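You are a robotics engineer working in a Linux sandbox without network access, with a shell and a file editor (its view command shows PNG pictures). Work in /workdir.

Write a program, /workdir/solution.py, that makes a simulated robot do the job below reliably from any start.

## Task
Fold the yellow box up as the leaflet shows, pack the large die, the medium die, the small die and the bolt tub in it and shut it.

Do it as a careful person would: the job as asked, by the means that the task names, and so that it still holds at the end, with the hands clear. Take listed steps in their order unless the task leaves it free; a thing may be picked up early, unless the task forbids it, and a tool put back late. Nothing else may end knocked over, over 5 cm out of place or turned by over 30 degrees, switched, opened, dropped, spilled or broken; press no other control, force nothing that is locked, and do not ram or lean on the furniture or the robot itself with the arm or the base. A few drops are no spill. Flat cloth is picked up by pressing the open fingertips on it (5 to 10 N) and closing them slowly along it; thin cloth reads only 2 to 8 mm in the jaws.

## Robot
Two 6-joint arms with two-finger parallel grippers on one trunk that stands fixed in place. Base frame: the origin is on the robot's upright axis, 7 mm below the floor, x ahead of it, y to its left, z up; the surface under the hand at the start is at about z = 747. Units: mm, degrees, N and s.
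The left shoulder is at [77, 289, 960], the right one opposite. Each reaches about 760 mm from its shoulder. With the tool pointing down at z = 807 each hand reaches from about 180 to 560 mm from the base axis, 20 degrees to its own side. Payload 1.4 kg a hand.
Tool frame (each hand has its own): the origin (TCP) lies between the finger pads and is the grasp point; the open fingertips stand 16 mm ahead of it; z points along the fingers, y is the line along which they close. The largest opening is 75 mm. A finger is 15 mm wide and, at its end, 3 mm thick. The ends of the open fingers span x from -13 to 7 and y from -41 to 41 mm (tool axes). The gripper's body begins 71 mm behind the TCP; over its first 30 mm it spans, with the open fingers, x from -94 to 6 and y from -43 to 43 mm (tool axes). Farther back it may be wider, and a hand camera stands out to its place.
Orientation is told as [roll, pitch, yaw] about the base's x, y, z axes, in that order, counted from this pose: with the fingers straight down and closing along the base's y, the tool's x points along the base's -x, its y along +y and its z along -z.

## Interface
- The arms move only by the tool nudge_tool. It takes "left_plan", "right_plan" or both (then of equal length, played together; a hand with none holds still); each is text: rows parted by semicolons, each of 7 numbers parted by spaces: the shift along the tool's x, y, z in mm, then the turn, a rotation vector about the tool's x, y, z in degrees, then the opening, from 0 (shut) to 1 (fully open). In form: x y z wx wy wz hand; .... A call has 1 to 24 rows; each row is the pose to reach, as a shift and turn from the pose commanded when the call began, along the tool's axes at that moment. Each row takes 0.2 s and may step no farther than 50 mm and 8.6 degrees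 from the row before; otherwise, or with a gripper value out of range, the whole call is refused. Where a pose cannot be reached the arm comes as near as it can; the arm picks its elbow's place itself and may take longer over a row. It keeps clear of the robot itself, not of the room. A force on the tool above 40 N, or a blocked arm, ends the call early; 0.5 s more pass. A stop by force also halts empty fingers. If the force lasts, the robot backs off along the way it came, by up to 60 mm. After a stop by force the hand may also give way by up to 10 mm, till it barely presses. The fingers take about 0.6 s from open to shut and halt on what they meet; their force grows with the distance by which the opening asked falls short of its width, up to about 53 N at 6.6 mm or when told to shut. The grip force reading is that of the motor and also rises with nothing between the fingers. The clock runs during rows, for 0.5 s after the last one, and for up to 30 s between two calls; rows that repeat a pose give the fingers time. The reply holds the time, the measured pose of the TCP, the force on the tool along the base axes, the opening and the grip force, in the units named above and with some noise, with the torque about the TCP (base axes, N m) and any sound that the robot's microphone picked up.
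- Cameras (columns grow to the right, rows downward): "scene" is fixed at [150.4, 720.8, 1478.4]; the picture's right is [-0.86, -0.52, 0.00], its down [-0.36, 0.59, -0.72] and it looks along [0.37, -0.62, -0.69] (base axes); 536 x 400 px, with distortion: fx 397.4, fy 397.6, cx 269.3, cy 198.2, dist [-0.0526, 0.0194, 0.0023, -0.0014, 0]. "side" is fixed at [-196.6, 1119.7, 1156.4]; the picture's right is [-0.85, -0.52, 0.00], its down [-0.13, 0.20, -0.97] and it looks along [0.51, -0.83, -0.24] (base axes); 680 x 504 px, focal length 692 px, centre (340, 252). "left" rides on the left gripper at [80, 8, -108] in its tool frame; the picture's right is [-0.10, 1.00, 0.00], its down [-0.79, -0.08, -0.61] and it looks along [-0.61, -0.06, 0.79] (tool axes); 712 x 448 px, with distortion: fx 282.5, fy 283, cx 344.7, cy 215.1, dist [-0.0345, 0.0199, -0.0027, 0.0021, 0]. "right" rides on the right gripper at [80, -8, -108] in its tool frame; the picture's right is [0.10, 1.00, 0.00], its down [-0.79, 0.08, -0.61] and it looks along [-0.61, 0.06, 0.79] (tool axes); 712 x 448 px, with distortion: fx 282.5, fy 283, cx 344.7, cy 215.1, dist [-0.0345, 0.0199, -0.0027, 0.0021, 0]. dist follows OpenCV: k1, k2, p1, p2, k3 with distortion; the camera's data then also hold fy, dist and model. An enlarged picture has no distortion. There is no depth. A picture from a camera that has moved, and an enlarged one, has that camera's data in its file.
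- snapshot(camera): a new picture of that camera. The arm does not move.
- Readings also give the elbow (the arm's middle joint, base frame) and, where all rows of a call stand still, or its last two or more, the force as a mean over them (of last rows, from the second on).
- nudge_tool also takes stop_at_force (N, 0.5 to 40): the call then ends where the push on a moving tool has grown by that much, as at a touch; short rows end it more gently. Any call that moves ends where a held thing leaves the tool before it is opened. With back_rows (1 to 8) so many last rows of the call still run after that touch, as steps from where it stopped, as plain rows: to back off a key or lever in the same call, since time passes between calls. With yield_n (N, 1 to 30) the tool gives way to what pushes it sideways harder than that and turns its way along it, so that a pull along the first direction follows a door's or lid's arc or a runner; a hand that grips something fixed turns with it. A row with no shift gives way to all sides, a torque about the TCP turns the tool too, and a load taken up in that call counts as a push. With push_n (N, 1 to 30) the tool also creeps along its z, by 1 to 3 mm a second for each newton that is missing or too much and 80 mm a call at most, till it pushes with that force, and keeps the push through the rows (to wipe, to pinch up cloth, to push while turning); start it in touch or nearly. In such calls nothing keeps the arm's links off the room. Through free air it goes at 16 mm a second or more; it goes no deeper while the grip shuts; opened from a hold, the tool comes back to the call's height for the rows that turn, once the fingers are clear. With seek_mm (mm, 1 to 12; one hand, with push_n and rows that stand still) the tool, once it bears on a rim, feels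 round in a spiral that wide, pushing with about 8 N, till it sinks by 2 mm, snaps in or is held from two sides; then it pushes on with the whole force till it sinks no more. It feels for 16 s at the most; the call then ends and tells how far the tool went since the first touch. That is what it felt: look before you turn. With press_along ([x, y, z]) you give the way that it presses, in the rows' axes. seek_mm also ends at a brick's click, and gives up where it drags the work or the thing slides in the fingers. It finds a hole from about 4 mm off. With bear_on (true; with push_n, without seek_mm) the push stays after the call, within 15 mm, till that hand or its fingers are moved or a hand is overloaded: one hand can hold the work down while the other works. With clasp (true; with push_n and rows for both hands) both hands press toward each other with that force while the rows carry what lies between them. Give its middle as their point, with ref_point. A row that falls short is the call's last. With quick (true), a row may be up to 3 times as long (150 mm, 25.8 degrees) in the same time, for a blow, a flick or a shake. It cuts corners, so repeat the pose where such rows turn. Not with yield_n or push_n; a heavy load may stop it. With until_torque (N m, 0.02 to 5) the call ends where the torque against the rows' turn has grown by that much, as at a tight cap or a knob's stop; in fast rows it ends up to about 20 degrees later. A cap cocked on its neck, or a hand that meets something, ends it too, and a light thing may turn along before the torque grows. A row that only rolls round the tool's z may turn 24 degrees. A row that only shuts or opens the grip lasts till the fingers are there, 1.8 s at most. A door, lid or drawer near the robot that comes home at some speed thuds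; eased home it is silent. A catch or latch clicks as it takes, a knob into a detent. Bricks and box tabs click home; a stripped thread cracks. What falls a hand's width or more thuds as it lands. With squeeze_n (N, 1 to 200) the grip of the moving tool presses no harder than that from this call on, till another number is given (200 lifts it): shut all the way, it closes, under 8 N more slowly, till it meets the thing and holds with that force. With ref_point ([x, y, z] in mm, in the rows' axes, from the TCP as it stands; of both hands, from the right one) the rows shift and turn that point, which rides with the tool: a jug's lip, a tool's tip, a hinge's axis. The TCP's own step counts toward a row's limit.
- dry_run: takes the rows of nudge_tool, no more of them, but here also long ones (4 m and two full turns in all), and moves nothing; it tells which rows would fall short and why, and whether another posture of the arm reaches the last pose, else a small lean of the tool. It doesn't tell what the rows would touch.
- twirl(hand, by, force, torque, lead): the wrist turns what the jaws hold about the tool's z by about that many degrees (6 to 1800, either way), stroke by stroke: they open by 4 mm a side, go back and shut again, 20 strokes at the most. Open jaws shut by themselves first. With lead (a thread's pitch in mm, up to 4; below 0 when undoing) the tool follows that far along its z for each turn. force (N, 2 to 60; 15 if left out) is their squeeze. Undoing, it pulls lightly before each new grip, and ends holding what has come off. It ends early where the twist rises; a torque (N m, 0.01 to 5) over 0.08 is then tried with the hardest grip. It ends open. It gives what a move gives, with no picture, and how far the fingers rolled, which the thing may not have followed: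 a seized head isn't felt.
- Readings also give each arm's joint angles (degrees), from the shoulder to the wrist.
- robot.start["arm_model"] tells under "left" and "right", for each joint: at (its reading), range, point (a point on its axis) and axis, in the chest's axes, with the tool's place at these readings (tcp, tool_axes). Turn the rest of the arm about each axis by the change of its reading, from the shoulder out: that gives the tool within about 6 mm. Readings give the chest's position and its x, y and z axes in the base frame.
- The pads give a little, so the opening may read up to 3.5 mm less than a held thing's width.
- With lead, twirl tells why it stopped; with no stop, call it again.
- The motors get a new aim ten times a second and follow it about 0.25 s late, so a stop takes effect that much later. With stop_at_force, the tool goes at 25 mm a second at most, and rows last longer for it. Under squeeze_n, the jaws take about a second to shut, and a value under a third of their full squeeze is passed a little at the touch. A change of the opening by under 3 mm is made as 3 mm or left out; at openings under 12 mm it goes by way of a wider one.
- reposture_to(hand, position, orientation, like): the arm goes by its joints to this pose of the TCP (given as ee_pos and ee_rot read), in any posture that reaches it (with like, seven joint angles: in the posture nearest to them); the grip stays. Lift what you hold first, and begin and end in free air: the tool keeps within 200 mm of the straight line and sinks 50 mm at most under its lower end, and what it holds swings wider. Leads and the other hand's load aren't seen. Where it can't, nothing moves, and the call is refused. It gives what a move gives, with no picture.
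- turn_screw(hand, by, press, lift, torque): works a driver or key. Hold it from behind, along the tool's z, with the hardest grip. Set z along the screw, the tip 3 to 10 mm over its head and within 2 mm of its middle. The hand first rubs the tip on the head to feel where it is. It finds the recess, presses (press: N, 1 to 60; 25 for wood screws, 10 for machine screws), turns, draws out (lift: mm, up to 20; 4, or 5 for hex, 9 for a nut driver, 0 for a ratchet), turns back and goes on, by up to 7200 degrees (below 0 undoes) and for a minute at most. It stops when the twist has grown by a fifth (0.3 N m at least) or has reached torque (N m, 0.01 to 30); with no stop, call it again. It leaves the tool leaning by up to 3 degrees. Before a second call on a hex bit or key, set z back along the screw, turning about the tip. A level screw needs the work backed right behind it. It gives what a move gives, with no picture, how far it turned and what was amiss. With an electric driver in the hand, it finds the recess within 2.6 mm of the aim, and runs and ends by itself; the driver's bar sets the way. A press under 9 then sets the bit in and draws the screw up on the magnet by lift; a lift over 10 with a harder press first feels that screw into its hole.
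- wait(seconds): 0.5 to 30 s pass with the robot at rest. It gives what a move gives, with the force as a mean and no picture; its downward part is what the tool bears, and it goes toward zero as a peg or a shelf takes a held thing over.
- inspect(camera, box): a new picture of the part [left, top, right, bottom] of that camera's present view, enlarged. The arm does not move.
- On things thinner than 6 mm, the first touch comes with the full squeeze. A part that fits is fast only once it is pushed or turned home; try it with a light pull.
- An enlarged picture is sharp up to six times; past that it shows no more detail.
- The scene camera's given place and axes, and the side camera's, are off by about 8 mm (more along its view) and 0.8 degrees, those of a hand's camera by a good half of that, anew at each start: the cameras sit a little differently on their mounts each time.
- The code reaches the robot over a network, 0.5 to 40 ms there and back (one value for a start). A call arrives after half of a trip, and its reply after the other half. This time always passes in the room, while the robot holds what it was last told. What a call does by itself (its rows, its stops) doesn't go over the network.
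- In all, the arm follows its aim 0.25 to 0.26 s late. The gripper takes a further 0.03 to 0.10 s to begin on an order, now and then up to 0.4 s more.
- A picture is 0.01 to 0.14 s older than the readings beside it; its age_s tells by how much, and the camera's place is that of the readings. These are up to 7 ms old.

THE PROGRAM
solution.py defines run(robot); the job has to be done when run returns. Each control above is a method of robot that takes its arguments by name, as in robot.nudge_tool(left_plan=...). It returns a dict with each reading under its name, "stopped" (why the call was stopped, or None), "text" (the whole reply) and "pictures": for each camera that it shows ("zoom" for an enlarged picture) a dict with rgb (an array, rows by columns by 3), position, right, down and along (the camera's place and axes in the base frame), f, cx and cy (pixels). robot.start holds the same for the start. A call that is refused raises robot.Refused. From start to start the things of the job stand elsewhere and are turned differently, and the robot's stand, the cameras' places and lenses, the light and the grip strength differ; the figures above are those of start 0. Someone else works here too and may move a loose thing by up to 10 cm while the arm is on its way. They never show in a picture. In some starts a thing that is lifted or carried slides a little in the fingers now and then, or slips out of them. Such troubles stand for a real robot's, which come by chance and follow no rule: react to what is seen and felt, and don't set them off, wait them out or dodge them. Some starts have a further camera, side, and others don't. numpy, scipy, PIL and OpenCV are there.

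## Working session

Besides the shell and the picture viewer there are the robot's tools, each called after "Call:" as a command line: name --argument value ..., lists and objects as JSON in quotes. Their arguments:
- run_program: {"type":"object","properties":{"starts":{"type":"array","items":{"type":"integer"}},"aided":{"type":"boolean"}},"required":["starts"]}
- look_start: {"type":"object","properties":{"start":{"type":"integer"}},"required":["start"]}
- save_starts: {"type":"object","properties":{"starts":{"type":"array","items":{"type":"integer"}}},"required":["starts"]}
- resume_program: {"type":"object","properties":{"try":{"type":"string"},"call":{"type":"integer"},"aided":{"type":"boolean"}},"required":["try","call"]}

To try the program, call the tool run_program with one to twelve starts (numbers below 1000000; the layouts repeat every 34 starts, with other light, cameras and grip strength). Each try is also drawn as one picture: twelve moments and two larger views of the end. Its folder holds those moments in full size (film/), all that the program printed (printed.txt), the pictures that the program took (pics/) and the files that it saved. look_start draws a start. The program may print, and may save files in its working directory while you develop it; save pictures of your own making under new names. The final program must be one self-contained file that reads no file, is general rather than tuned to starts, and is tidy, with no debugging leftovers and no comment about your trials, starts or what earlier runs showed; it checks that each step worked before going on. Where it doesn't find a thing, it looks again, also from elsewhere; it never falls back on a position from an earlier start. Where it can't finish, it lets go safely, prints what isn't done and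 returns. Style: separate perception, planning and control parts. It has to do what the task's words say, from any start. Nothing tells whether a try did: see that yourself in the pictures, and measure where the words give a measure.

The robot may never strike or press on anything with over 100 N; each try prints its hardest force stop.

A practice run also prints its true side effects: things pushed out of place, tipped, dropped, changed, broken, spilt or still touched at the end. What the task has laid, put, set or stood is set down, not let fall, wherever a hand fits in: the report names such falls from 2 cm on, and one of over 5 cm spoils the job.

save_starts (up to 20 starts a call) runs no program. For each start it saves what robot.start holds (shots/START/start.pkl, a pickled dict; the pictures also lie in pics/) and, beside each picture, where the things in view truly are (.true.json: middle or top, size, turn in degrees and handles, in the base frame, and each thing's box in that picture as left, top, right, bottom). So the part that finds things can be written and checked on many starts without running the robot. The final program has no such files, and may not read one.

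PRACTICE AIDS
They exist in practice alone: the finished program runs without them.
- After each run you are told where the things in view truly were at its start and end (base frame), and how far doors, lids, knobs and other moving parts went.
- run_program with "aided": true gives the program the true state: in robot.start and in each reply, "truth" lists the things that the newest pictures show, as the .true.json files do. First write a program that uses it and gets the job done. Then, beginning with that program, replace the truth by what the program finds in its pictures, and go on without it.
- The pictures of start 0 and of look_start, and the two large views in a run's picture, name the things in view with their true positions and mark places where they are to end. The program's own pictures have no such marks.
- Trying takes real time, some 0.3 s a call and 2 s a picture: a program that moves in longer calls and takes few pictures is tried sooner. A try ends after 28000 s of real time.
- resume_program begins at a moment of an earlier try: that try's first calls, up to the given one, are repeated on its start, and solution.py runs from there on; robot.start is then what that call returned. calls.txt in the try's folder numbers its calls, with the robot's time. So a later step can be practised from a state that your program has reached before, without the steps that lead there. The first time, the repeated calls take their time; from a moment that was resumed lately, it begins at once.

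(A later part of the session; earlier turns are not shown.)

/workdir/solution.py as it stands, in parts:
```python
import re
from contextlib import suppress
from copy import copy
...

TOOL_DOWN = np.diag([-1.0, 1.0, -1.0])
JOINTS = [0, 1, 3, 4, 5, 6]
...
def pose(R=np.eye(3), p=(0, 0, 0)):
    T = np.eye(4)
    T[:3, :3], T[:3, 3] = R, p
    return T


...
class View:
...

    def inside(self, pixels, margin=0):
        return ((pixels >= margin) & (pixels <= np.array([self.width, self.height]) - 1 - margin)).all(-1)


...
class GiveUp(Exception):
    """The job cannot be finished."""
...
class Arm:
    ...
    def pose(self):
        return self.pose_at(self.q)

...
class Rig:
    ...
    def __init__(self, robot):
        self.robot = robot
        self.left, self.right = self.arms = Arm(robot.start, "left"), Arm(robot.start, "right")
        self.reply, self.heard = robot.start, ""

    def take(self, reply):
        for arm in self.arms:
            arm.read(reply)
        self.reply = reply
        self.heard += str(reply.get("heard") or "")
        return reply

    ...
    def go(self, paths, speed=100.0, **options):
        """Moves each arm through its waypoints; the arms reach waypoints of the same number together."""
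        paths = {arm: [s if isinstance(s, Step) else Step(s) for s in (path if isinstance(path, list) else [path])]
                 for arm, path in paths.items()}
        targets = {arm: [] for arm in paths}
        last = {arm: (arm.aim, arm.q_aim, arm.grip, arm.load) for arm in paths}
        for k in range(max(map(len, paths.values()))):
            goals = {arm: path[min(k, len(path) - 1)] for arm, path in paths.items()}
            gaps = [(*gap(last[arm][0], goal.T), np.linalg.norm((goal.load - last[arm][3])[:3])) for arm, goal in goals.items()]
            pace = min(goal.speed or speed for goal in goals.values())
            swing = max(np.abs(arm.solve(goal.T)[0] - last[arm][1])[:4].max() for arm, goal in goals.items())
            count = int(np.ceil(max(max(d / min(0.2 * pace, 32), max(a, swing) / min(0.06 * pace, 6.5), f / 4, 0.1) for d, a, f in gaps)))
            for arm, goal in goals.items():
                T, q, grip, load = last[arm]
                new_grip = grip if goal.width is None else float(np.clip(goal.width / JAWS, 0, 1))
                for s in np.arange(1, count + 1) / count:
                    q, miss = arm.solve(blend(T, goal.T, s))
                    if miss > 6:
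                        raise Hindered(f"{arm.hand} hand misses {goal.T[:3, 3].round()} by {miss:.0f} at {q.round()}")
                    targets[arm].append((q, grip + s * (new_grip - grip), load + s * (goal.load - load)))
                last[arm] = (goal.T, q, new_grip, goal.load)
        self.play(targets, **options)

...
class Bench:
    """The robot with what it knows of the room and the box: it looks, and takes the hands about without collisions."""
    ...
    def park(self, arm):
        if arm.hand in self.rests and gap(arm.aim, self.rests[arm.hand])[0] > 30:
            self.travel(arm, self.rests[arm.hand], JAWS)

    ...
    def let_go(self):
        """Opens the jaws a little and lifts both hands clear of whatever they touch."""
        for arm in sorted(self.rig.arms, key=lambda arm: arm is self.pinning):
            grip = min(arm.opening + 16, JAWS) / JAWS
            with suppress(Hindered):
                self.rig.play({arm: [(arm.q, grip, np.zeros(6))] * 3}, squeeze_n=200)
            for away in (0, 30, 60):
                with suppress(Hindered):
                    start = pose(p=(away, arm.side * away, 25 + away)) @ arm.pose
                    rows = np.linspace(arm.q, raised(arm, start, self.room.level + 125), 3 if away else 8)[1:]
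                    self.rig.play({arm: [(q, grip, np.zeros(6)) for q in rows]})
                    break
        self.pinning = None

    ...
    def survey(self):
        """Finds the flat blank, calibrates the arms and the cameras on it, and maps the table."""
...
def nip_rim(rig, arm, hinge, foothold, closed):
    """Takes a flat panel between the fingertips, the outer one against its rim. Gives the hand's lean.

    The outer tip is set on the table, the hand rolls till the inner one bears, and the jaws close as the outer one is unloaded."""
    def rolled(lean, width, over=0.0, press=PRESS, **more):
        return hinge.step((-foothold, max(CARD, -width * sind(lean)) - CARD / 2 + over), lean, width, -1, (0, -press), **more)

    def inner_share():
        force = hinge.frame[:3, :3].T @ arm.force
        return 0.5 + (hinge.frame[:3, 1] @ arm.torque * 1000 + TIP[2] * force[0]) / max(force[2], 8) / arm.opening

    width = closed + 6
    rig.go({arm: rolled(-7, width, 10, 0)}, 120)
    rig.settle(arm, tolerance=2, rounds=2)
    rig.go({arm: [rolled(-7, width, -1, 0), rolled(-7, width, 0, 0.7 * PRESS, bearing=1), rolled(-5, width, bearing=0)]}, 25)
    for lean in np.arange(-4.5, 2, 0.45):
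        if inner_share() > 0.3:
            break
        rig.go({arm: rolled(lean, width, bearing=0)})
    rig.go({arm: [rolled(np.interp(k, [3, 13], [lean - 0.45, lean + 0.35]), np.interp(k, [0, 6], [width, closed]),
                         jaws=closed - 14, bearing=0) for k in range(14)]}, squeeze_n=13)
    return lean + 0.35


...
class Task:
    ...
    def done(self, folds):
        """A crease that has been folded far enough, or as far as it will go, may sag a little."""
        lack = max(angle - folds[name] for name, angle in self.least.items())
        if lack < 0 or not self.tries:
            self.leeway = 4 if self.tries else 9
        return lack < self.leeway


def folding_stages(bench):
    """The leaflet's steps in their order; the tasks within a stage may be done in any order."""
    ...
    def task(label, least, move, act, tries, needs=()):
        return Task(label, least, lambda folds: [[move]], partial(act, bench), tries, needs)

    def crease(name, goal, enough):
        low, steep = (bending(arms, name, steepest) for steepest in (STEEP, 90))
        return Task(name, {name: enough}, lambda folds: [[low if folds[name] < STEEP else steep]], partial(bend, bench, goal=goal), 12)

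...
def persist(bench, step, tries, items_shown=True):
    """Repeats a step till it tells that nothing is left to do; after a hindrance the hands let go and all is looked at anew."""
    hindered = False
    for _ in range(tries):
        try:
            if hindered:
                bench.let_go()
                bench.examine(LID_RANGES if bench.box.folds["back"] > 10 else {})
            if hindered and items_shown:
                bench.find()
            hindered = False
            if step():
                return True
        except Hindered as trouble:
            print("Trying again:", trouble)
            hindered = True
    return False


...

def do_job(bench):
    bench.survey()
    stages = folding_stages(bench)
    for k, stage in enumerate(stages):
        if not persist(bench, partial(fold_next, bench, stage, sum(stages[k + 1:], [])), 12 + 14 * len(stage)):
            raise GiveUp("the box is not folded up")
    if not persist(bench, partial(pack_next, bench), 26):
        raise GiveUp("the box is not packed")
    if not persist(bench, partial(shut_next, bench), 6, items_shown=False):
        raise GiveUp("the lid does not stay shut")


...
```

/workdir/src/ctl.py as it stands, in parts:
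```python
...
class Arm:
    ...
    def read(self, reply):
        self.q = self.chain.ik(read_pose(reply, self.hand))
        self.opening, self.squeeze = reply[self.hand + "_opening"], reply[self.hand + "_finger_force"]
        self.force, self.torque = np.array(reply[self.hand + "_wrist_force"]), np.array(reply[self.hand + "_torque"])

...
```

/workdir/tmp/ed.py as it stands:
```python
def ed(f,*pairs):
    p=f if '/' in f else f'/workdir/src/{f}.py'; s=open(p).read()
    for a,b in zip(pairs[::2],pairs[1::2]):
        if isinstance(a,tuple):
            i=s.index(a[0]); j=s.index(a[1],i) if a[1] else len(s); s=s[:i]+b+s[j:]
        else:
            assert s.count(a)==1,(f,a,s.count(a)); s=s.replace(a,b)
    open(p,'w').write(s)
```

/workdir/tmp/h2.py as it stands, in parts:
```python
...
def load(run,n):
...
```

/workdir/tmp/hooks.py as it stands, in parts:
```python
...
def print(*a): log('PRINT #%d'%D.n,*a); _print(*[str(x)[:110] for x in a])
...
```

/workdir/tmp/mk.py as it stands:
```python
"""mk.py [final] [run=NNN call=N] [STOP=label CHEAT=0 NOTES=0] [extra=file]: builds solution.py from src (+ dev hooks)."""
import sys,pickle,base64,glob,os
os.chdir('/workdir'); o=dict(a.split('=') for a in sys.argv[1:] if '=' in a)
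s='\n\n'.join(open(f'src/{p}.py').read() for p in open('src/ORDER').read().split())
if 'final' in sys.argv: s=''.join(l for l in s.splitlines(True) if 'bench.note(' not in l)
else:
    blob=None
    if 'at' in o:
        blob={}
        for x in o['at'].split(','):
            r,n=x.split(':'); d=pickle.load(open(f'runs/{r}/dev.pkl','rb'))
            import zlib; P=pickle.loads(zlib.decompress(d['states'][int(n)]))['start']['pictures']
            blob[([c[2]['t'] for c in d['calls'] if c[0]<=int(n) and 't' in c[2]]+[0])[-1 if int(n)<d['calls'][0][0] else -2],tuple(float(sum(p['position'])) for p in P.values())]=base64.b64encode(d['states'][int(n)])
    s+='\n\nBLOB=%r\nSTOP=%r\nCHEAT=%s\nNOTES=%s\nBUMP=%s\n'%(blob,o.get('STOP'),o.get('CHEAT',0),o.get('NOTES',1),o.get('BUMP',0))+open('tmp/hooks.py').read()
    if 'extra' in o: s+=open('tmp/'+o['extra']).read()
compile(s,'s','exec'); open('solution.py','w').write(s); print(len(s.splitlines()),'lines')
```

```bash
cd /workdir && cat > tmp/nip.py <<'E'
import glob,re,pickle,sys,collections,numpy as np
H=collections.defaultdict(lambda:[0,0])
for f in sorted(sum((glob.glob(f'runs/{a}*/dev.txt') for a in sys.argv[1:]),[])):
    s=open(f).read(); C={c[0]:c for c in pickle.load(open(f[:-3]+'pkl','rb'))['calls']}; ang={}
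    for m in re.finditer(r'^#(\d+) t=\S+ (flap|\w+_wing|\w+_side) (\w) .*?see#(\d+) \S+ \2=(-?\d+)',s,re.M|re.S):
        n=m[2]; h={'l':'left','r':'right'}[m[3]]
        if ang.get(n,0)<5:
            op=[C[k][2][h+'_opening'] for k in range(int(m[1])+1,int(m[4])) if C[k][1]=='nudge_tool' and C[k][2][h+'_wrist_force'][2]>12]
            if len(op)>2: H[n[-4:],int(np.digitize(op[0]-op[-2],[2,4,6,7.5,9,11,15]))][int(m[5])<5]+=1
        ang[n]=int(m[5])
for n in('side','wing','flap'): print(n,[(l,*H[n,k]) for k,l in enumerate('<2 <4 <6 <7.5 <9 <11 <15 more'.split())])
E
python tmp/nip.py 14 151
```

```text
side [('<2', 0, 0), ('<4', 0, 0), ('<6', 0, 0), ('<7.5', 0, 0), ('<9', 0, 0), ('<11', 0, 0), ('<15', 0, 0), ('more', 0, 0)]
wing [('<2', 0, 0), ('<4', 0, 0), ('<6', 0, 0), ('<7.5', 0, 0), ('<9', 0, 0), ('<11', 0, 0), ('<15', 0, 0), ('more', 0, 0)]
flap [('<2', 0, 2), ('<4', 0, 3), ('<6', 3, 5), ('<7.5', 8, 3), ('<9', 7, 1), ('<11', 4, 0), ('<15', 0, 0), ('more', 13, 5)]
```

```bash
cd /workdir && sed -i 's/\\S+ \\2=/\\S+ (?:flap|ns|fs|nw|fw)=/' tmp/nip.py && python tmp/nip.py 14 151
```

```text
side [('<2', 0, 0), ('<4', 0, 0), ('<6', 2, 1), ('<7.5', 0, 0), ('<9', 5, 0), ('<11', 14, 1), ('<15', 28, 3), ('more', 23, 6)]
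wing [('<2', 0, 0), ('<4', 0, 1), ('<6', 1, 2), ('<7.5', 3, 0), ('<9', 5, 0), ('<11', 17, 2), ('<15', 31, 0), ('more', 13, 6)]
flap [('<2', 0, 2), ('<4', 0, 3), ('<6', 3, 5), ('<7.5', 8, 3), ('<9', 7, 1), ('<11', 4, 0), ('<15', 0, 0), ('more', 13, 5)]
```

```bash
cd /workdir && cat > tmp/e.py <<'E'
exec(open('tmp/ed.py').read())
ed('folding','''    return lean + 0.35
''','''    lean += 0.35
    for _ in range(4):
        if arm.opening > closed - 2:
            lean += 0.25
            rig.go({arm: [rolled(lean, closed, jaws=closed - 14, bearing=0)] * 2})
    return lean
''')
ed('job','partial(bend, bench, goal=goal), 12)','partial(bend, bench, goal=goal), 18)','12 + 14 * len(stage)','12 + 18 * len(stage)')
ed('bench','self.room.level + 125','self.box.pose[2, 3] + 125')
E
python tmp/e.py; python tmp/mk.py final; cat > tmp/un.py <<'E'
import ast,re,collections
s=open('solution.py').read(); t=ast.parse(s); W=collections.Counter(re.findall(r'\w+',s))
for n in ast.walk(t):
    if isinstance(n,(ast.FunctionDef,ast.ClassDef)) and W[n.name]<2: print('unused def',n.name)
    if isinstance(n,ast.Name) and isinstance(n.ctx,ast.Store) and W[n.id]<2: print('unused',n.id)
    if isinstance(n,ast.Attribute) and isinstance(n.ctx,ast.Store) and not any(isinstance(m,ast.Attribute) and m.attr==n.attr and isinstance(m.ctx,ast.Load) for m in ast.walk(t)): print('unread attr',n.attr)
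    if isinstance(n,ast.alias) and W[n.asname or n.name]<2: print('import',n.name)
    if isinstance(n,ast.FunctionDef):
        L={m.id for m in ast.walk(n) if isinstance(m,ast.Name) and isinstance(m.ctx,ast.Load)}
        for a in [a.arg for a in n.args.args]+[m.id for m in ast.walk(n) if isinstance(m,ast.Name) and isinstance(m.ctx,ast.Store)]:
            if a not in L and a not in('_','self'): print('local',n.name,a)
L={m.id for m in ast.walk(t) if isinstance(m,ast.Name) and isinstance(m.ctx,ast.Load)}|{m.attr for m in ast.walk(t) if isinstance(m,ast.Attribute)}
print([n.name for n in ast.walk(t) if isinstance(n,ast.FunctionDef) and n.name not in L and n.name[0]!='_'])
print('long',[(i+1,len(l)) for i,l in enumerate(s.splitlines()) if len(l)>140],'comments',[l for l in s.splitlines() if '#' in l],'prints',s.count('print('))
E
python tmp/un.py; for f in blank shape plan ways packing; do echo "$f: $(grep -o '^\(def\|class\) \w*' src/$f.py | cut -d' ' -f2 | tr '\n' ' ')"; done
```

```text
2572 lines
unused def run
unused def on_level
unread attr reply
unread attr reply
['run', 'on_level']
long [(851, 141), (2352, 141)] comments [] prints 3
blank: mirrored blank_panels panel_poses panel_map panel_at rims lineage carried_by panel_points Box 
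shape: hand_balls arm_balls trunk_clearance clearance arm_clearance Room 
plan: all_attitudes shortfall strain crowding raised detours route in_hand_view lookouts spread_out resting_pose 
ways: ray Way Hinge hinges Move pins_at scraping foothold_for bending springs_back_to ear_grip ear_turning ear_plans front_raising top_creasing front_rolling flap_grip lid_lifting under_lid lid_pushing lid_lowering flap_tucking carrying placed rough_cost are_near Estimates best_pin best_way best_start berths best_berth item_in_the_way grips_at doubts best_transfer free_corners free_places stowing 
packing: take_up check_hold set_down transfer way_aside is_packed pack on_flap is_past tuck_flap shut_lid press_home 
```

```bash
cd /workdir && cat > tmp/e.py <<'E'
exec(open('tmp/ed.py').read())
open('src/ORDER','w').write('kin blank shape cam percept track table items calib plan ways ctl bench folding packing job\n')
def head(f,t):
    s=open(f'src/{f}.py').read(); open(f'src/{f}.py','w').write(banner(t)+s)
def banner(t): return '# '+'='*100+'\n# '+t+'\n# '+'='*100+'\n\n'
ed('kin','import re\n','''"""Folds the yellow box up, packs the three dies and the bolt tub in it and shuts it.

The flat blank serves to calibrate the arms and the cameras. From then on a jointed model of the box is fitted to new
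pictures after every move, and a move is made again till they show it done. Units are mm, degrees and N.
"""
import re
''','TOOL_DOWN = ',banner('Models: poses, the arms, the box and the room')+'TOOL_DOWN = ')
head('cam','Perception: the box, the table and the items in the pictures, and the calibration')
head('plan','Planning: free routes, ways to make each move, and places for the box and the items')
head('ctl','Control: the soft arms, and the moves that fold, pack and shut the box')
head('job','The job: the steps in their order, each checked before the next')
ed('cam',('    def on_level','    def inside'),'')
ed('ctl','self.reply, self.heard = robot.start, ""','self.heard = ""','        self.reply = reply\n','',
'''f"{arm.hand} hand misses {goal.T[:3, 3].round()} by {miss:.0f} at {q.round()}"''','''f"the {arm.hand} hand falls {miss:.0f} mm short of its path"''')
ed('job','''        except Hindered as trouble:
            print''','''        except (Hindered, bench.rig.robot.Refused) as trouble:
            print''',
('def do_job',None),'''def fold_box(bench):
    bench.survey()
    stages = folding_stages(bench)
    for k, stage in enumerate(stages):
        if not persist(bench, partial(fold_next, bench, stage, sum(stages[k + 1:], [])), 12 + 18 * len(stage)):
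            raise GiveUp("the hands do not get on with the " + " or the ".join(task.label for task in stage))


def pack_box(bench):
    if not persist(bench, partial(pack_next, bench), 26):
        raise GiveUp("not all the items are seen in the box")


def shut_box(bench):
    if not persist(bench, partial(shut_next, bench), 6, items_shown=False):
        raise GiveUp("the lid does not stay shut")


def run(robot):
    bench = Bench(robot)
    left = {"folding the box": fold_box, "packing the box": pack_box, "shutting the box": shut_box}
    try:
        for name in list(left):
            left[name](bench)
            del left[name]
        print("The box is folded, packed and shut.")
    except (GiveUp, Hindered, robot.Refused, ValueError) as trouble:
        print(f"Not done: {', '.join(left)} ({trouble})")
        with suppress(robot.Refused):
            bench.let_go()
    for arm in bench.rig.arms:
        with suppress(Hindered, robot.Refused):
            bench.park(arm)
''')
E
python tmp/e.py; python tmp/mk.py final; python tmp/un.py; grep -n "rays(" solution.py | head -3; awk 'length>140' solution.py; python tmp/mk.py NOTES=0
```

```text
2601 lines
unused def run
['run', 'rays']
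long [(860, 141), (2368, 141)] comments ['# ====================================================================================================', '# Models: poses, the arms, the box and the room', '# ====================================================================================================', '# ====================================================================================================', '# Perception: the box, the table and the items in the pictures, and the calibration', '# ====================================================================================================', '# ====================================================================================================', '# Planning: free routes, ways to make each move, and places for the box and the items', '# ====================================================================================================', '# ====================================================================================================', '# Control: the soft arms, and the moves that fold, pack and shut the box', '# ====================================================================================================', '# ====================================================================================================', '# The job: the steps in their order, each checked before the next', '# ===================================================================================================='] prints 3
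452:    def rays(self, pixels):
        rim, middle = (sample(view.smooth, view.project(tops + outward * (item.ring + s * (0.6 + 0.6 * grain[..., None])))) for s in (1, -1))
        rig.go({upper: on_lid(hinge, 90, 80, LID_HOLD, -35, (-1, -press)), lower: on_flap(front, 80, 108, 15, deeper, (-2, -press / 4))}, 20)
2777 lines
```

Call:
run_program --starts '[507,518,503,511,512,513,514,516,519,500]' --aided true

```text
start 507: the program ran to its end; ended at 1708 s after 862 calls; force stops 0; side effects: none; picture: runs/154_start507/film.png
truly, at the start (base frame, mm): yellow box middle [331.0, 141.0, 737.0], turned 0.0 degrees; large die middle [454.0, -107.0, 752.0], turned -169.0 degrees; yellow box inside top [331.0, 143.0, 739.0], turned 0.0 degrees; medium die middle [327.0, -73.0, 751.0], turned -84.0 degrees; small die middle [530.0, -96.0, 750.0], turned 163.0 degrees; bolt tub middle [391.0, -125.0, 751.0], turned -3.0 degrees; yellow box front wall middle [332.0, 45.0, 737.0], turned to -0.0 degrees (shut 90.0, open 0.0); yellow box wall top middle [332.0, 18.0, 737.0], turned to -0.0 degrees (shut 90.0, open 0.0); yellow box left side middle [221.0, 141.0, 737.0], turned to -0.0 degrees (shut 90.0, open 0.0); yellow box inner wall middle [332.0, -9.0, 737.0], turned to 0.0 degrees (shut 90.0, open 0.0); yellow box left front ear middle [221.0, 43.0, 737.0], turned to -0.0 degrees (shut 90.0, open 0.0); yellow box right side middle [442.0, 142.0, 737.0], turned to 0.0 degrees (shut 90.0, open 0.0); yellow box back wall middle [331.0, 237.0, 737.0], turned to -0.0 degrees (shut 90.0, open 0.0); yellow box right front ear middle [442.0, 44.0, 737.0], turned to -0.0 degrees (shut 90.0, open 0.0); yellow box left back ear middle [220.0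, 236.0, 737.0], turned to 0.0 degrees (shut 90.0, open 0.0); yellow box right back ear middle [441.0, 237.0, 737.0], turned to 0.0 degrees (shut 90.0, open 0.0)
truly, at the end (base frame, mm): yellow box middle [418.0, 45.0, 737.0], turned 20.0 degrees; large die middle [374.0, 56.0, 755.0], turned 162.0 degrees; yellow box inside top [418.0, 46.0, 739.0], turned 20.0 degrees; medium die middle [440.0, 85.0, 754.0], turned -14.0 degrees; small die middle [390.0, 11.0, 753.0], turned 144.0 degrees; bolt tub middle [456.0, 39.0, 754.0], turned -14.0 degrees; caddy middle [374.0, 664.0, 749.0], turned -86.0 degrees; yellow box back wall middle [393.0, 113.0, 761.0], turned to 87.8 degrees (shut 90.0, open 0.0); yellow box left back ear middle [339.0, 88.0, 761.0], turned to 90.0 degrees (shut 90.0, open 0.0); yellow box right back ear middle [450.0, 130.0, 761.0], turned to 90.0 degrees (shut 90.0, open 0.0); yellow box left front ear middle [388.0, -39.0, 761.0], turned to 89.6 degrees (shut 90.0, open 0.0); yellow box lid middle [416.0, 51.0, 782.0], turned to 95.0 degrees (shut 90.0, open 0.0); yellow box left lid wing middle [341.0, 21.0, 764.0], turned to 94.4 degrees (shut 90.0, open 0.0); yellow box left side middle [337.0, 15.0, 761.0], turned to 89.7 degrees (shut 90.0, open 0.0); yellow box right lid wing middle [491.0, 77.0, 764.0], turned to 97.1 degrees (shut 90.0, open 0.0); yellow box wall top middle [442.0, -19.0, 785.0], turned to 88.5 degrees (shut 90.0, open 0.0)
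truly, parts that move: yellow box front wall turns from 90 (shut) to 0 (open) degrees: -0 at the start, -6.5 to 90.6 on the way, 89.4 at the end; yellow box wall top turns from 90 (shut) to 0 (open) degrees: -0 at the start, -0.3 to 97.1 on the way, 88.5 at the end; yellow box left side turns from 90 (shut) to 0 (open) degrees: -0 at the start, -0 to 144.5 on the way, 89.7 at the end; yellow box inner wall turns from 90 (shut) to 0 (open) degrees: 0 at the start, -1.5 to 108.6 on the way, 90.7 at the end; yellow box left front ear turns from 90 (shut) to 0 (open) degrees: -0 at the start, -18.6 to 164 on the way, 89.6 at the end; yellow box right side turns from 90 (shut) to 0 (open) degrees: 0 at the start, 0 to 147.1 on the way, 89.7 at the end; yellow box back wall turns from 90 (shut) to 0 (open) degrees: -0 at the start, -4.8 to 90.7 on the way, 87.8 at the end; yellow box right front ear turns from 90 (shut) to 0 (open) degrees: -0 at the start, -23.8 to 158.9 on the way, 89.6 at the end
The box is folded, packed and shut.

start 518: the program ran to its end; ended at 1458 s after 666 calls; force stops 0; side effects: none; picture: runs/154_start518/film.png
truly, at the start (base frame, mm): yellow box middle [466.0, 101.0, 732.0], turned 26.0 degrees; large die middle [678.0, -170.0, 747.0], turned -24.0 degrees; yellow box inside top [465.0, 103.0, 733.0], turned 26.0 degrees; medium die middle [441.0, -220.0, 745.0], turned 43.0 degrees; small die middle [528.0, -248.0, 744.0], turned 37.0 degrees; bolt tub middle [569.0, -174.0, 746.0], turned -102.0 degrees; yellow box left back ear middle [324.0, 138.0, 732.0], turned to 0.0 degrees (shut 90.0, open 0.0); yellow box left side middle [366.0, 52.0, 732.0], turned to 0.0 degrees (shut 90.0, open 0.0);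 yellow box back wall middle [423.0, 187.0, 732.0], turned to -0.0 degrees (shut 90.0, open 0.0); yellow box left lid wing middle [292.0, 227.0, 732.0], turned to 0.0 degrees (shut 90.0, open 0.0); yellow box left front ear middle [409.0, -35.0, 732.0], turned to -0.0 degrees (shut 90.0, open 0.0); yellow box lid middle [383.0, 268.0, 732.0], turned to -0.0 degrees (shut 90.0, open 0.0); yellow box front wall middle [508.0, 15.0, 732.0], turned to -0.0 degrees (shut 90.0, open 0.0); yellow box wall top middle [520.0, -9.0, 732.0], turned to -0.0 degrees (shut 90.0, open 0.0); yellow box inner wall middle [532.0, -34.0, 732.0], turned to -0.0 degrees (shut 90.0, open 0.0); yellow box right back ear middle [522.0, 235.0, 732.0], turned to 0.0 degrees (shut 90.0, open 0.0)
truly, at the end (base frame, mm): yellow box middle [426.0, -92.0, 732.0], turned 17.0 degrees; large die middle [452.0, -62.0, 750.0], turned 46.0 degrees; yellow box inside top [425.0, -90.0, 733.0], turned 17.0 degrees; medium die middle [384.0, -77.0, 748.0], turned 23.0 degrees; small die middle [467.0, -106.0, 747.0], turned 156.0 degrees; bolt tub middle [396.0, -123.0, 749.0], turned 97.0 degrees; caddy middle [528.0, 608.0, 743.0], turned -90.0 degrees; yellow box lid flap middle [361.0, 127.0, 847.0], turned to 46.6 degrees (shut 90.0, open 0.0); yellow box left front ear middle [391.0, -174.0, 756.0], turned to 89.6 degrees (shut 90.0, open 0.0); yellow box left side middle [343.0, -117.0, 756.0], turned to 89.9 degrees (shut 90.0, open 0.0); yellow box wall top middle [446.0, -158.0, 780.0], turned to 91.6 degrees (shut 90.0, open 0.0); yellow box front wall middle [446.0, -161.0, 756.0], turned to 89.4 degrees (shut 90.0, open 0.0); yellow box inner wall middle [444.0, -154.0, 756.0], turned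 to 87.5 degrees (shut 90.0, open 0.0); yellow box right lid wing middle [456.0, 85.0, 810.0], turned to 97.7 degrees (shut 90.0, open 0.0); yellow box lid middle [378.0, 70.0, 793.0], turned to -0.7 degrees (shut 90.0, open 0.0); yellow box right front ear middle [501.0, -141.0, 756.0], turned to 89.6 degrees (shut 90.0, open 0.0)
truly, parts that move: yellow box left back ear turns from 90 (shut) to 0 (open) degrees: 0 at the start, -19.3 to 165.5 on the way, 91.4 at the end; yellow box left side turns from 90 (shut) to 0 (open) degrees: 0 at the start, 0 to 143.7 on the way, 89.9 at the end; yellow box back wall turns from 90 (shut) to 0 (open) degrees: -0 at the start, -4.3 to 54.4 on the way, 32.7 at the end; yellow box left lid wing turns from 90 (shut) to 0 (open) degrees: 0 at the start, 0 to 164.3 on the way, 96.5 at the end; yellow box left front ear turns from 90 (shut) to 0 (open) degrees: -0 at the start, -19.3 to 163.2 on the way, 89.6 at the end; yellow box lid turns from 90 (shut) to 0 (open) degrees: -0 at the start, -0.7 to 14.2 on the way, -0.7 at the end; yellow box front wall turns from 90 (shut) to 0 (open) degrees: -0 at the start, -6.9 to 90.5 on the way, 89.4 at the end; yellow box wall top turns from 90 (shut) to 0 (open) degrees: -0 at the start, -0.2 to 96.8 on the way, 91.6 at the end
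Not done: packing the box, shutting the box (the small die cannot be found)

start 503: the program ran to its end; ended at 1810 s after 877 calls; force stops 1, the hardest at 40 N; side effects: none; picture: runs/154_start503/film.png
truly, at the start (base frame, mm): yellow box middle [471.0, 241.0, 739.0], turned 13.0 degrees; large die middle [434.0, -25.0, 754.0], turned 40.0 degrees; yellow box inside top [470.0, 243.0, 741.0], turned 13.0 degrees; medium die middle [684.0, 61.0, 753.0], turned -100.0 degrees; small die middle [568.0, -58.0, 752.0], turned 40.0 degrees; bolt tub middle [651.0, -70.0, 753.0], turned 147.0 degrees; yellow box left side middle [363.0, 217.0, 739.0], turned to 0.0 degrees (shut 90.0, open 0.0); yellow box left front ear middle [384.0, 122.0, 739.0], turned to -0.0 degrees (shut 90.0, open 0.0); yellow box left back ear middle [342.0, 310.0, 739.0], turned to 0.0 degrees (shut 90.0, open 0.0); yellow box front wall middle [491.0, 148.0, 739.0], turned to -0.0 degrees (shut 90.0, open 0.0); yellow box wall top middle [497.0, 121.0, 739.0], turned to -0.0 degrees (shut 90.0, open 0.0); yellow box inner wall middle [503.0, 95.0, 739.0], turned to 0.0 degrees (shut 90.0, open 0.0); yellow box back wall middle [450.0, 335.0, 739.0], turned to -0.0 degrees (shut 90.0, open 0.0); yellow box left lid wing middle [332.0, 404.0, 739.0], turned to 0.0 degrees (shut 90.0, open 0.0); yellow box right side middle [579.0, 266.0, 739.0], turned to 0.0 degrees (shut 90.0, open 0.0); yellow box right front ear middle [600.0, 170.0, 739.0], turned to -0.0 degrees (shut 90.0, open 0.0)
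truly, at the end (base frame, mm): yellow box middle [404.0, -6.0, 739.0], turned 20.0 degrees; large die middle [430.0, 36.0, 757.0], turned -31.0 degrees; yellow box inside top [403.0, -5.0, 741.0], turned 20.0 degrees; medium die middle [363.0, 1.0, 756.0], turned -50.0 degrees; small die middle [448.0, -23.0, 755.0], turned 138.0 degrees; bolt tub middle [378.0, -46.0, 756.0], turned -124.0 degrees; caddy middle [453.0, 749.0, 751.0], turned -84.0 degrees; yellow box left front ear middle [374.0, -90.0, 763.0], turned to 89.6 degrees (shut 90.0, open 0.0); yellow box wall top middle [427.0, -71.0, 787.0], turned to 91.4 degrees (shut 90.0, open 0.0); yellow box left side middle [323.0, -36.0, 763.0], turned to 89.7 degrees (shut 90.0, open 0.0); yellow box front wall middle [429.0, -74.0, 763.0], turned to 89.4 degrees (shut 90.0, open 0.0); yellow box left lid wing middle [326.0, -30.0, 767.0], turned to 93.7 degrees (shut 90.0, open 0.0); yellow box inner wall middle [426.0, -67.0, 763.0], turned to 87.8 degrees (shut 90.0, open 0.0); yellow box right back ear middle [436.0, 79.0, 763.0], turned to 89.4 degrees (shut 90.0, open 0.0); yellow box lid flap middle [425.0, -63.0, 763.0], turned to 85.1 degrees (shut 90.0, open 0.0); yellow box back wall middle [379.0, 62.0, 763.0], turned to 87.5 degrees (shut 90.0, open 0.0)
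truly, parts that move: yellow box left side turns from 90 (shut) to 0 (open) degrees: 0 at the start, 0 to 144.9 on the way, 89.7 at the end; yellow box left front ear turns from 90 (shut) to 0 (open) degrees: -0 at the start, -21.1 to 161.8 on the way, 89.6 at the end; yellow box left back ear turns from 90 (shut) to 0 (open) degrees: 0 at the start, -21.2 to 163.6 on the way, 89.7 at the end; yellow box front wall turns from 90 (shut) to 0 (open) degrees: -0 at the start, -2.6 to 91.5 on the way, 89.4 at the end; yellow box wall top turns from 90 (shut) to 0 (open) degrees: -0 at the start, -0.3 to 96.7 on the way, 91.4 at the end; yellow box inner wall turns from 90 (shut) to 0 (open) degrees: 0 at the start, 0 to 104.6 on the way, 87.8 at the end; yellow box back wall turns from 90 (shut) to 0 (open) degrees: -0 at the start, -1.4 to 90.6 on the way, 87.5 at the end; yellow box left lid wing turns from 90 (shut) to 0 (open) degrees: 0 at the start, 0 to 158.6 on the way, 93.7 at the end
Trying again: stopped in row 2 (left hand): the force on the tool passed its limit at 40 N (the readings are from after the 
Trying again: the small die is not in the hand
The box is folded, packed and shut.

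start 511: the program ran to its end; ended at 1824 s after 809 calls; force stops 0; side effects: none; picture: runs/154_start511/film.png
truly, at the start (base frame, mm): yellow box middle [525.0, 206.0, 739.0], turned 23.0 degrees; large die middle [564.0, -11.0, 754.0], turned 168.0 degrees; yellow box inside top [524.0, 208.0, 741.0], turned 23.0 degrees; medium die middle [386.0, -36.0, 753.0], turned -171.0 degrees; small die middle [451.0, -69.0, 752.0], turned 135.0 degrees; bolt tub middle [378.0, 120.0, 753.0], turned -174.0 degrees; yellow box left back ear middle [386.0, 250.0, 739.0], turned to 0.0 degrees (shut 90.0, open 0.0); yellow box left lid wing middle [358.0, 340.0, 739.0], turned to 0.0 degrees (shut 90.0, open 0.0); yellow box left side middle [423.0, 162.0, 739.0], turned to 0.0 degrees (shut 90.0, open 0.0); yellow box back wall middle [487.0, 294.0, 739.0], turned to -0.0 degrees (shut 90.0, open 0.0); yellow box lid middle [451.0, 377.0, 739.0], turned to 0.0 degrees (shut 90.0, open 0.0); yellow box lid flap middle [416.0, 456.0, 739.0], turned to 0.0 degrees (shut 90.0, open 0.0); yellow box left front ear middle [462.0, 73.0, 739.0], turned to -0.0 degrees (shut 90.0, open 0.0); yellow box right lid wing middle [541.0, 420.0, 739.0], turned to 0.0 degrees (shut 90.0, open 0.0); yellow box right back ear middle [588.0, 338.0, 739.0], turned to 0.0 degrees (shut 90.0, open 0.0); yellow box front wall middle [563.0, 119.0, 739.0], turned to -0.0 degrees (shut 90.0, open 0.0)
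truly, at the end (base frame, mm): yellow box middle [387.0, 73.0, 739.0], turned 11.0 degrees; large die middle [415.0, 104.0, 757.0], turned -162.0 degrees; yellow box inside top [386.0, 74.0, 741.0], turned 11.0 degrees; medium die middle [343.0, 97.0, 756.0], turned -151.0 degrees; small die middle [352.0, 45.0, 755.0], turned 142.0 degrees; bolt tub middle [424.0, 52.0, 756.0], turned 105.0 degrees; yellow box left back ear middle [316.0, 128.0, 763.0], turned to 90.6 degrees (shut 90.0, open 0.0); yellow box back wall middle [373.0, 144.0, 763.0], turned to 87.6 degrees (shut 90.0, open 0.0); yellow box right back ear middle [433.0, 150.0, 763.0], turned to 90.0 degrees (shut 90.0, open 0.0); yellow box left lid wing middle [307.0, 62.0, 767.0], turned to 95.2 degrees (shut 90.0, open 0.0); yellow box lid middle [385.0, 79.0, 785.0], turned to 94.5 degrees (shut 90.0, open 0.0); yellow box left side middle [302.0, 57.0, 763.0], turned to 91.4 degrees (shut 90.0, open 0.0); yellow box right lid wing middle [464.0, 92.0, 767.0], turned to 97.5 degrees (shut 90.0, open 0.0); yellow box right side middle [472.0, 88.0, 763.0], turned to 89.7 degrees (shut 90.0, open 0.0); yellow box left front ear middle [343.0, -5.0, 763.0], turned to 89.6 degrees (shut 90.0, open 0.0)
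truly, parts that move: yellow box left back ear turns from 90 (shut) to 0 (open) degrees: 0 at the start, -19.6 to 164.4 on the way, 90.6 at the end; yellow box left lid wing turns from 90 (shut) to 0 (open) degrees: 0 at the start, 0 to 159.9 on the way, 95.2 at the end; yellow box left side turns from 90 (shut) to 0 (open) degrees: 0 at the start, 0 to 144.2 on the way, 91.4 at the end; yellow box back wall turns from 90 (shut) to 0 (open) degrees: -0 at the start, -1.5 to 90.7 on the way, 87.6 at the end; yellow box lid turns from 90 (shut) to 0 (open) degrees: 0 at the start, -0.5 to 94.5 on the way, 94.5 at the end; yellow box lid flap turns from 90 (shut) to 0 (open) degrees: 0 at the start, 0 to 114.6 on the way, 85.2 at the end; yellow box left front ear turns from 90 (shut) to 0 (open) degrees: -0 at the start, -19.6 to 161.6 on the way, 89.6 at the end; yellow box right lid wing turns from 90 (shut) to 0 (open) degrees: 0 at the start, 0 to 164.7 on the way, 97.5 at the end
The box is folded, packed and shut.

start 512: the program ran to its end; ended at 1749 s after 851 calls; force stops 0; side effects: none; picture: runs/154_start512/film.png
truly, at the start (base frame, mm): yellow box middle [434.0, 75.0, 737.0], turned -38.0 degrees; large die middle [303.0, -249.0, 752.0], turned 79.0 degrees; yellow box inside top [435.0, 76.0, 738.0], turned -38.0 degrees; medium die middle [459.0, -245.0, 750.0], turned -93.0 degrees; small die middle [369.0, -311.0, 749.0], turned -131.0 degrees; bolt tub middle [288.0, -319.0, 751.0], turned -86.0 degrees; yellow box left front ear middle [287.0, 66.0, 737.0], turned to -0.0 degrees (shut 90.0, open 0.0); yellow box left side middle [347.0, 143.0, 737.0], turned to 0.0 degrees (shut 90.0, open 0.0); yellow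 box wall top middle [358.0, -22.0, 737.0], turned to -0.0 degrees (shut 90.0, open 0.0); yellow box front wall middle [375.0, 0.0, 737.0], turned to -0.0 degrees (shut 90.0, open 0.0); yellow box inner wall middle [342.0, -43.0, 737.0], turned to 0.0 degrees (shut 90.0, open 0.0); yellow box left back ear middle [406.0, 218.0, 737.0], turned to 0.0 degrees (shut 90.0, open 0.0); yellow box right front ear middle [461.0, -70.0, 737.0], turned to -0.0 degrees (shut 90.0, open 0.0); yellow box back wall middle [493.0, 150.0, 737.0], turned to -0.0 degrees (shut 90.0, open 0.0); yellow box right side middle [521.0, 7.0, 737.0], turned to 0.0 degrees (shut 90.0, open 0.0); yellow box left lid wing middle [472.0, 286.0, 737.0], turned to 0.0 degrees (shut 90.0, open 0.0)
truly, at the end (base frame, mm): yellow box middle [456.0, -18.0, 737.0], turned 20.0 degrees; large die middle [411.0, -6.0, 755.0], turned 2.0 degrees; yellow box inside top [456.0, -16.0, 738.0], turned 20.0 degrees; medium die middle [496.0, -27.0, 753.0], turned 16.0 degrees; small die middle [426.0, -55.0, 752.0], turned -29.0 degrees; bolt tub middle [477.0, 20.0, 754.0], turned -65.0 degrees; yellow box left front ear middle [426.0, -101.0, 761.0], turned to 89.6 degrees (shut 90.0, open 0.0); caddy middle [529.0, 553.0, 748.0], turned -97.0 degrees; yellow box left side middle [375.0, -47.0, 761.0], turned to 90.4 degrees (shut 90.0, open 0.0); yellow box left lid wing middle [379.0, -40.0, 764.0], turned to 96.3 degrees (shut 90.0, open 0.0); yellow box wall top middle [480.0, -82.0, 785.0], turned to 90.8 degrees (shut 90.0, open 0.0); yellow box front wall middle [481.0, -85.0, 761.0], turned to 89.4 degrees (shut 90.0, open 0.0); yellow box left back ear middle [377.0, 27.0, 761.0], turned to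 89.6 degrees (shut 90.0, open 0.0); yellow box back wall middle [432.0, 51.0, 761.0], turned to 87.6 degrees (shut 90.0, open 0.0); yellow box inner wall middle [478.0, -79.0, 761.0], turned to 88.4 degrees (shut 90.0, open 0.0); yellow box lid flap middle [477.0, -74.0, 759.0], turned to 84.5 degrees (shut 90.0, open 0.0)
truly, parts that move: yellow box left front ear turns from 90 (shut) to 0 (open) degrees: -0 at the start, -30.6 to 164 on the way, 89.6 at the end; yellow box left side turns from 90 (shut) to 0 (open) degrees: 0 at the start, 0 to 149.5 on the way, 90.4 at the end; yellow box wall top turns from 90 (shut) to 0 (open) degrees: -0 at the start, -0.3 to 95.3 on the way, 90.8 at the end; yellow box front wall turns from 90 (shut) to 0 (open) degrees: -0 at the start, -6.3 to 90.6 on the way, 89.4 at the end; yellow box inner wall turns from 90 (shut) to 0 (open) degrees: 0 at the start, -1.6 to 108.5 on the way, 88.4 at the end; yellow box left back ear turns from 90 (shut) to 0 (open) degrees: 0 at the start, -30.8 to 164.3 on the way, 89.6 at the end; yellow box right front ear turns from 90 (shut) to 0 (open) degrees: -0 at the start, -30.8 to 155.6 on the way, 89.6 at the end; yellow box back wall turns from 90 (shut) to 0 (open) degrees: -0 at the start, -5.5 to 90.6 on the way, 87.6 at the end
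Trying again: the small die is not in the hand
The box is folded, packed and shut.

start 513: the program ran to its end; ended at 1447 s after 711 calls; force stops 0; side effects: none; picture: runs/154_start513/film.png
truly, at the start (base frame, mm): yellow box middle [302.0, 69.0, 733.0], turned 28.0 degrees; large die middle [486.0, -206.0, 748.0], turned 104.0 degrees; yellow box inside top [301.0, 70.0, 735.0], turned 28.0 degrees; medium die middle [428.0, -128.0, 747.0], turned 1.0 degrees; small die middle [556.0, 46.0, 746.0], turned 58.0 degrees; bolt tub middle [567.0, -61.0, 747.0], turned -37.0 degrees; yellow box back wall middle [257.0, 153.0, 733.0], turned to -0.0 degrees (shut 90.0, open 0.0); yellow box right side middle [400.0, 121.0, 733.0], turned to 0.0 degrees (shut 90.0, open 0.0); yellow box right back ear middle [354.0, 205.0, 733.0], turned to 0.0 degrees (shut 90.0, open 0.0); yellow box inner wall middle [373.0, -64.0, 733.0], turned to 0.0 degrees (shut 90.0, open 0.0); yellow box front wall middle [347.0, -16.0, 733.0], turned to -0.0 degrees (shut 90.0, open 0.0); yellow box left front ear middle [250.0, -69.0, 733.0], turned to -0.0 degrees (shut 90.0, open 0.0); yellow box left side middle [204.0, 17.0, 733.0], turned to -0.0 degrees (shut 90.0, open 0.0); yellow box wall top middle [360.0, -40.0, 733.0], turned to -0.0 degrees (shut 90.0, open 0.0); yellow box left back ear middle [160.0, 101.0, 733.0], turned to 0.0 degrees (shut 90.0, open 0.0); yellow box lid middle [214.0, 233.0, 733.0], turned to -0.0 degrees (shut 90.0, open 0.0)
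truly, at the end (base frame, mm): yellow box middle [400.0, -34.0, 733.0], turned 10.0 degrees; large die middle [354.0, -10.0, 751.0], turned 147.0 degrees; yellow box inside top [400.0, -32.0, 735.0], turned 10.0 degrees; medium die middle [427.0, -4.0, 750.0], turned 90.0 degrees; small die middle [435.0, -43.0, 749.0], turned -23.0 degrees; bolt tub middle [366.0, -65.0, 750.0], turned 52.0 degrees; caddy middle [-22.0, 472.0, 745.0], turned -43.0 degrees; yellow box left front ear middle [355.0, -111.0, 758.0], turned to 89.6 degrees (shut 90.0, open 0.0); die box leaflet middle [552.0, 284.0, 865.0], turned -48.0 degrees; yellow box wall top middle [412.0, -101.0, 782.0], turned to 89.0 degrees (shut 90.0, open 0.0); caddy leaflet middle [114.0, 747.0, 865.0], turned -43.0 degrees; yellow box front wall middle [413.0, -104.0, 758.0], turned to 89.4 degrees (shut 90.0, open 0.0); yellow box inner wall middle [411.0, -97.0, 758.0], turned to 90.2 degrees (shut 90.0, open 0.0); yellow box lid flap middle [411.0, -93.0, 755.0], turned to 85.0 degrees (shut 90.0, open 0.0); yellow box left side middle [315.0, -49.0, 758.0], turned to 89.7 degrees (shut 90.0, open 0.0); yellow box left lid wing middle [319.0, -44.0, 760.0], turned to 92.9 degrees (shut 90.0, open 0.0)
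truly, parts that move: yellow box back wall turns from 90 (shut) to 0 (open) degrees: -0 at the start, -2.1 to 90.7 on the way, 88 at the end; yellow box right side turns from 90 (shut) to 0 (open) degrees: 0 at the start, 0 to 146.8 on the way, 89.4 at the end; yellow box right back ear turns from 90 (shut) to 0 (open) degrees: 0 at the start, -26.9 to 165.1 on the way, 90.3 at the end; yellow box inner wall turns from 90 (shut) to 0 (open) degrees: 0 at the start, -1.6 to 99.4 on the way, 90.2 at the end; yellow box front wall turns from 90 (shut) to 0 (open) degrees: -0 at the start, -4.4 to 91.9 on the way, 89.4 at the end; yellow box left front ear turns from 90 (shut) to 0 (open) degrees: -0 at the start, -27 to 162.6 on the way, 89.6 at the end; yellow box left side turns from 90 (shut) to 0 (open) degrees: -0 at the start, -0 to 147.1 on the way, 89.7 at the end; yellow box wall top turns from 90 (shut) to 0 (open) degrees: -0 at the start, -0.3 to 98.3 on the way, 89 at the end
The box is folded, packed and shut.

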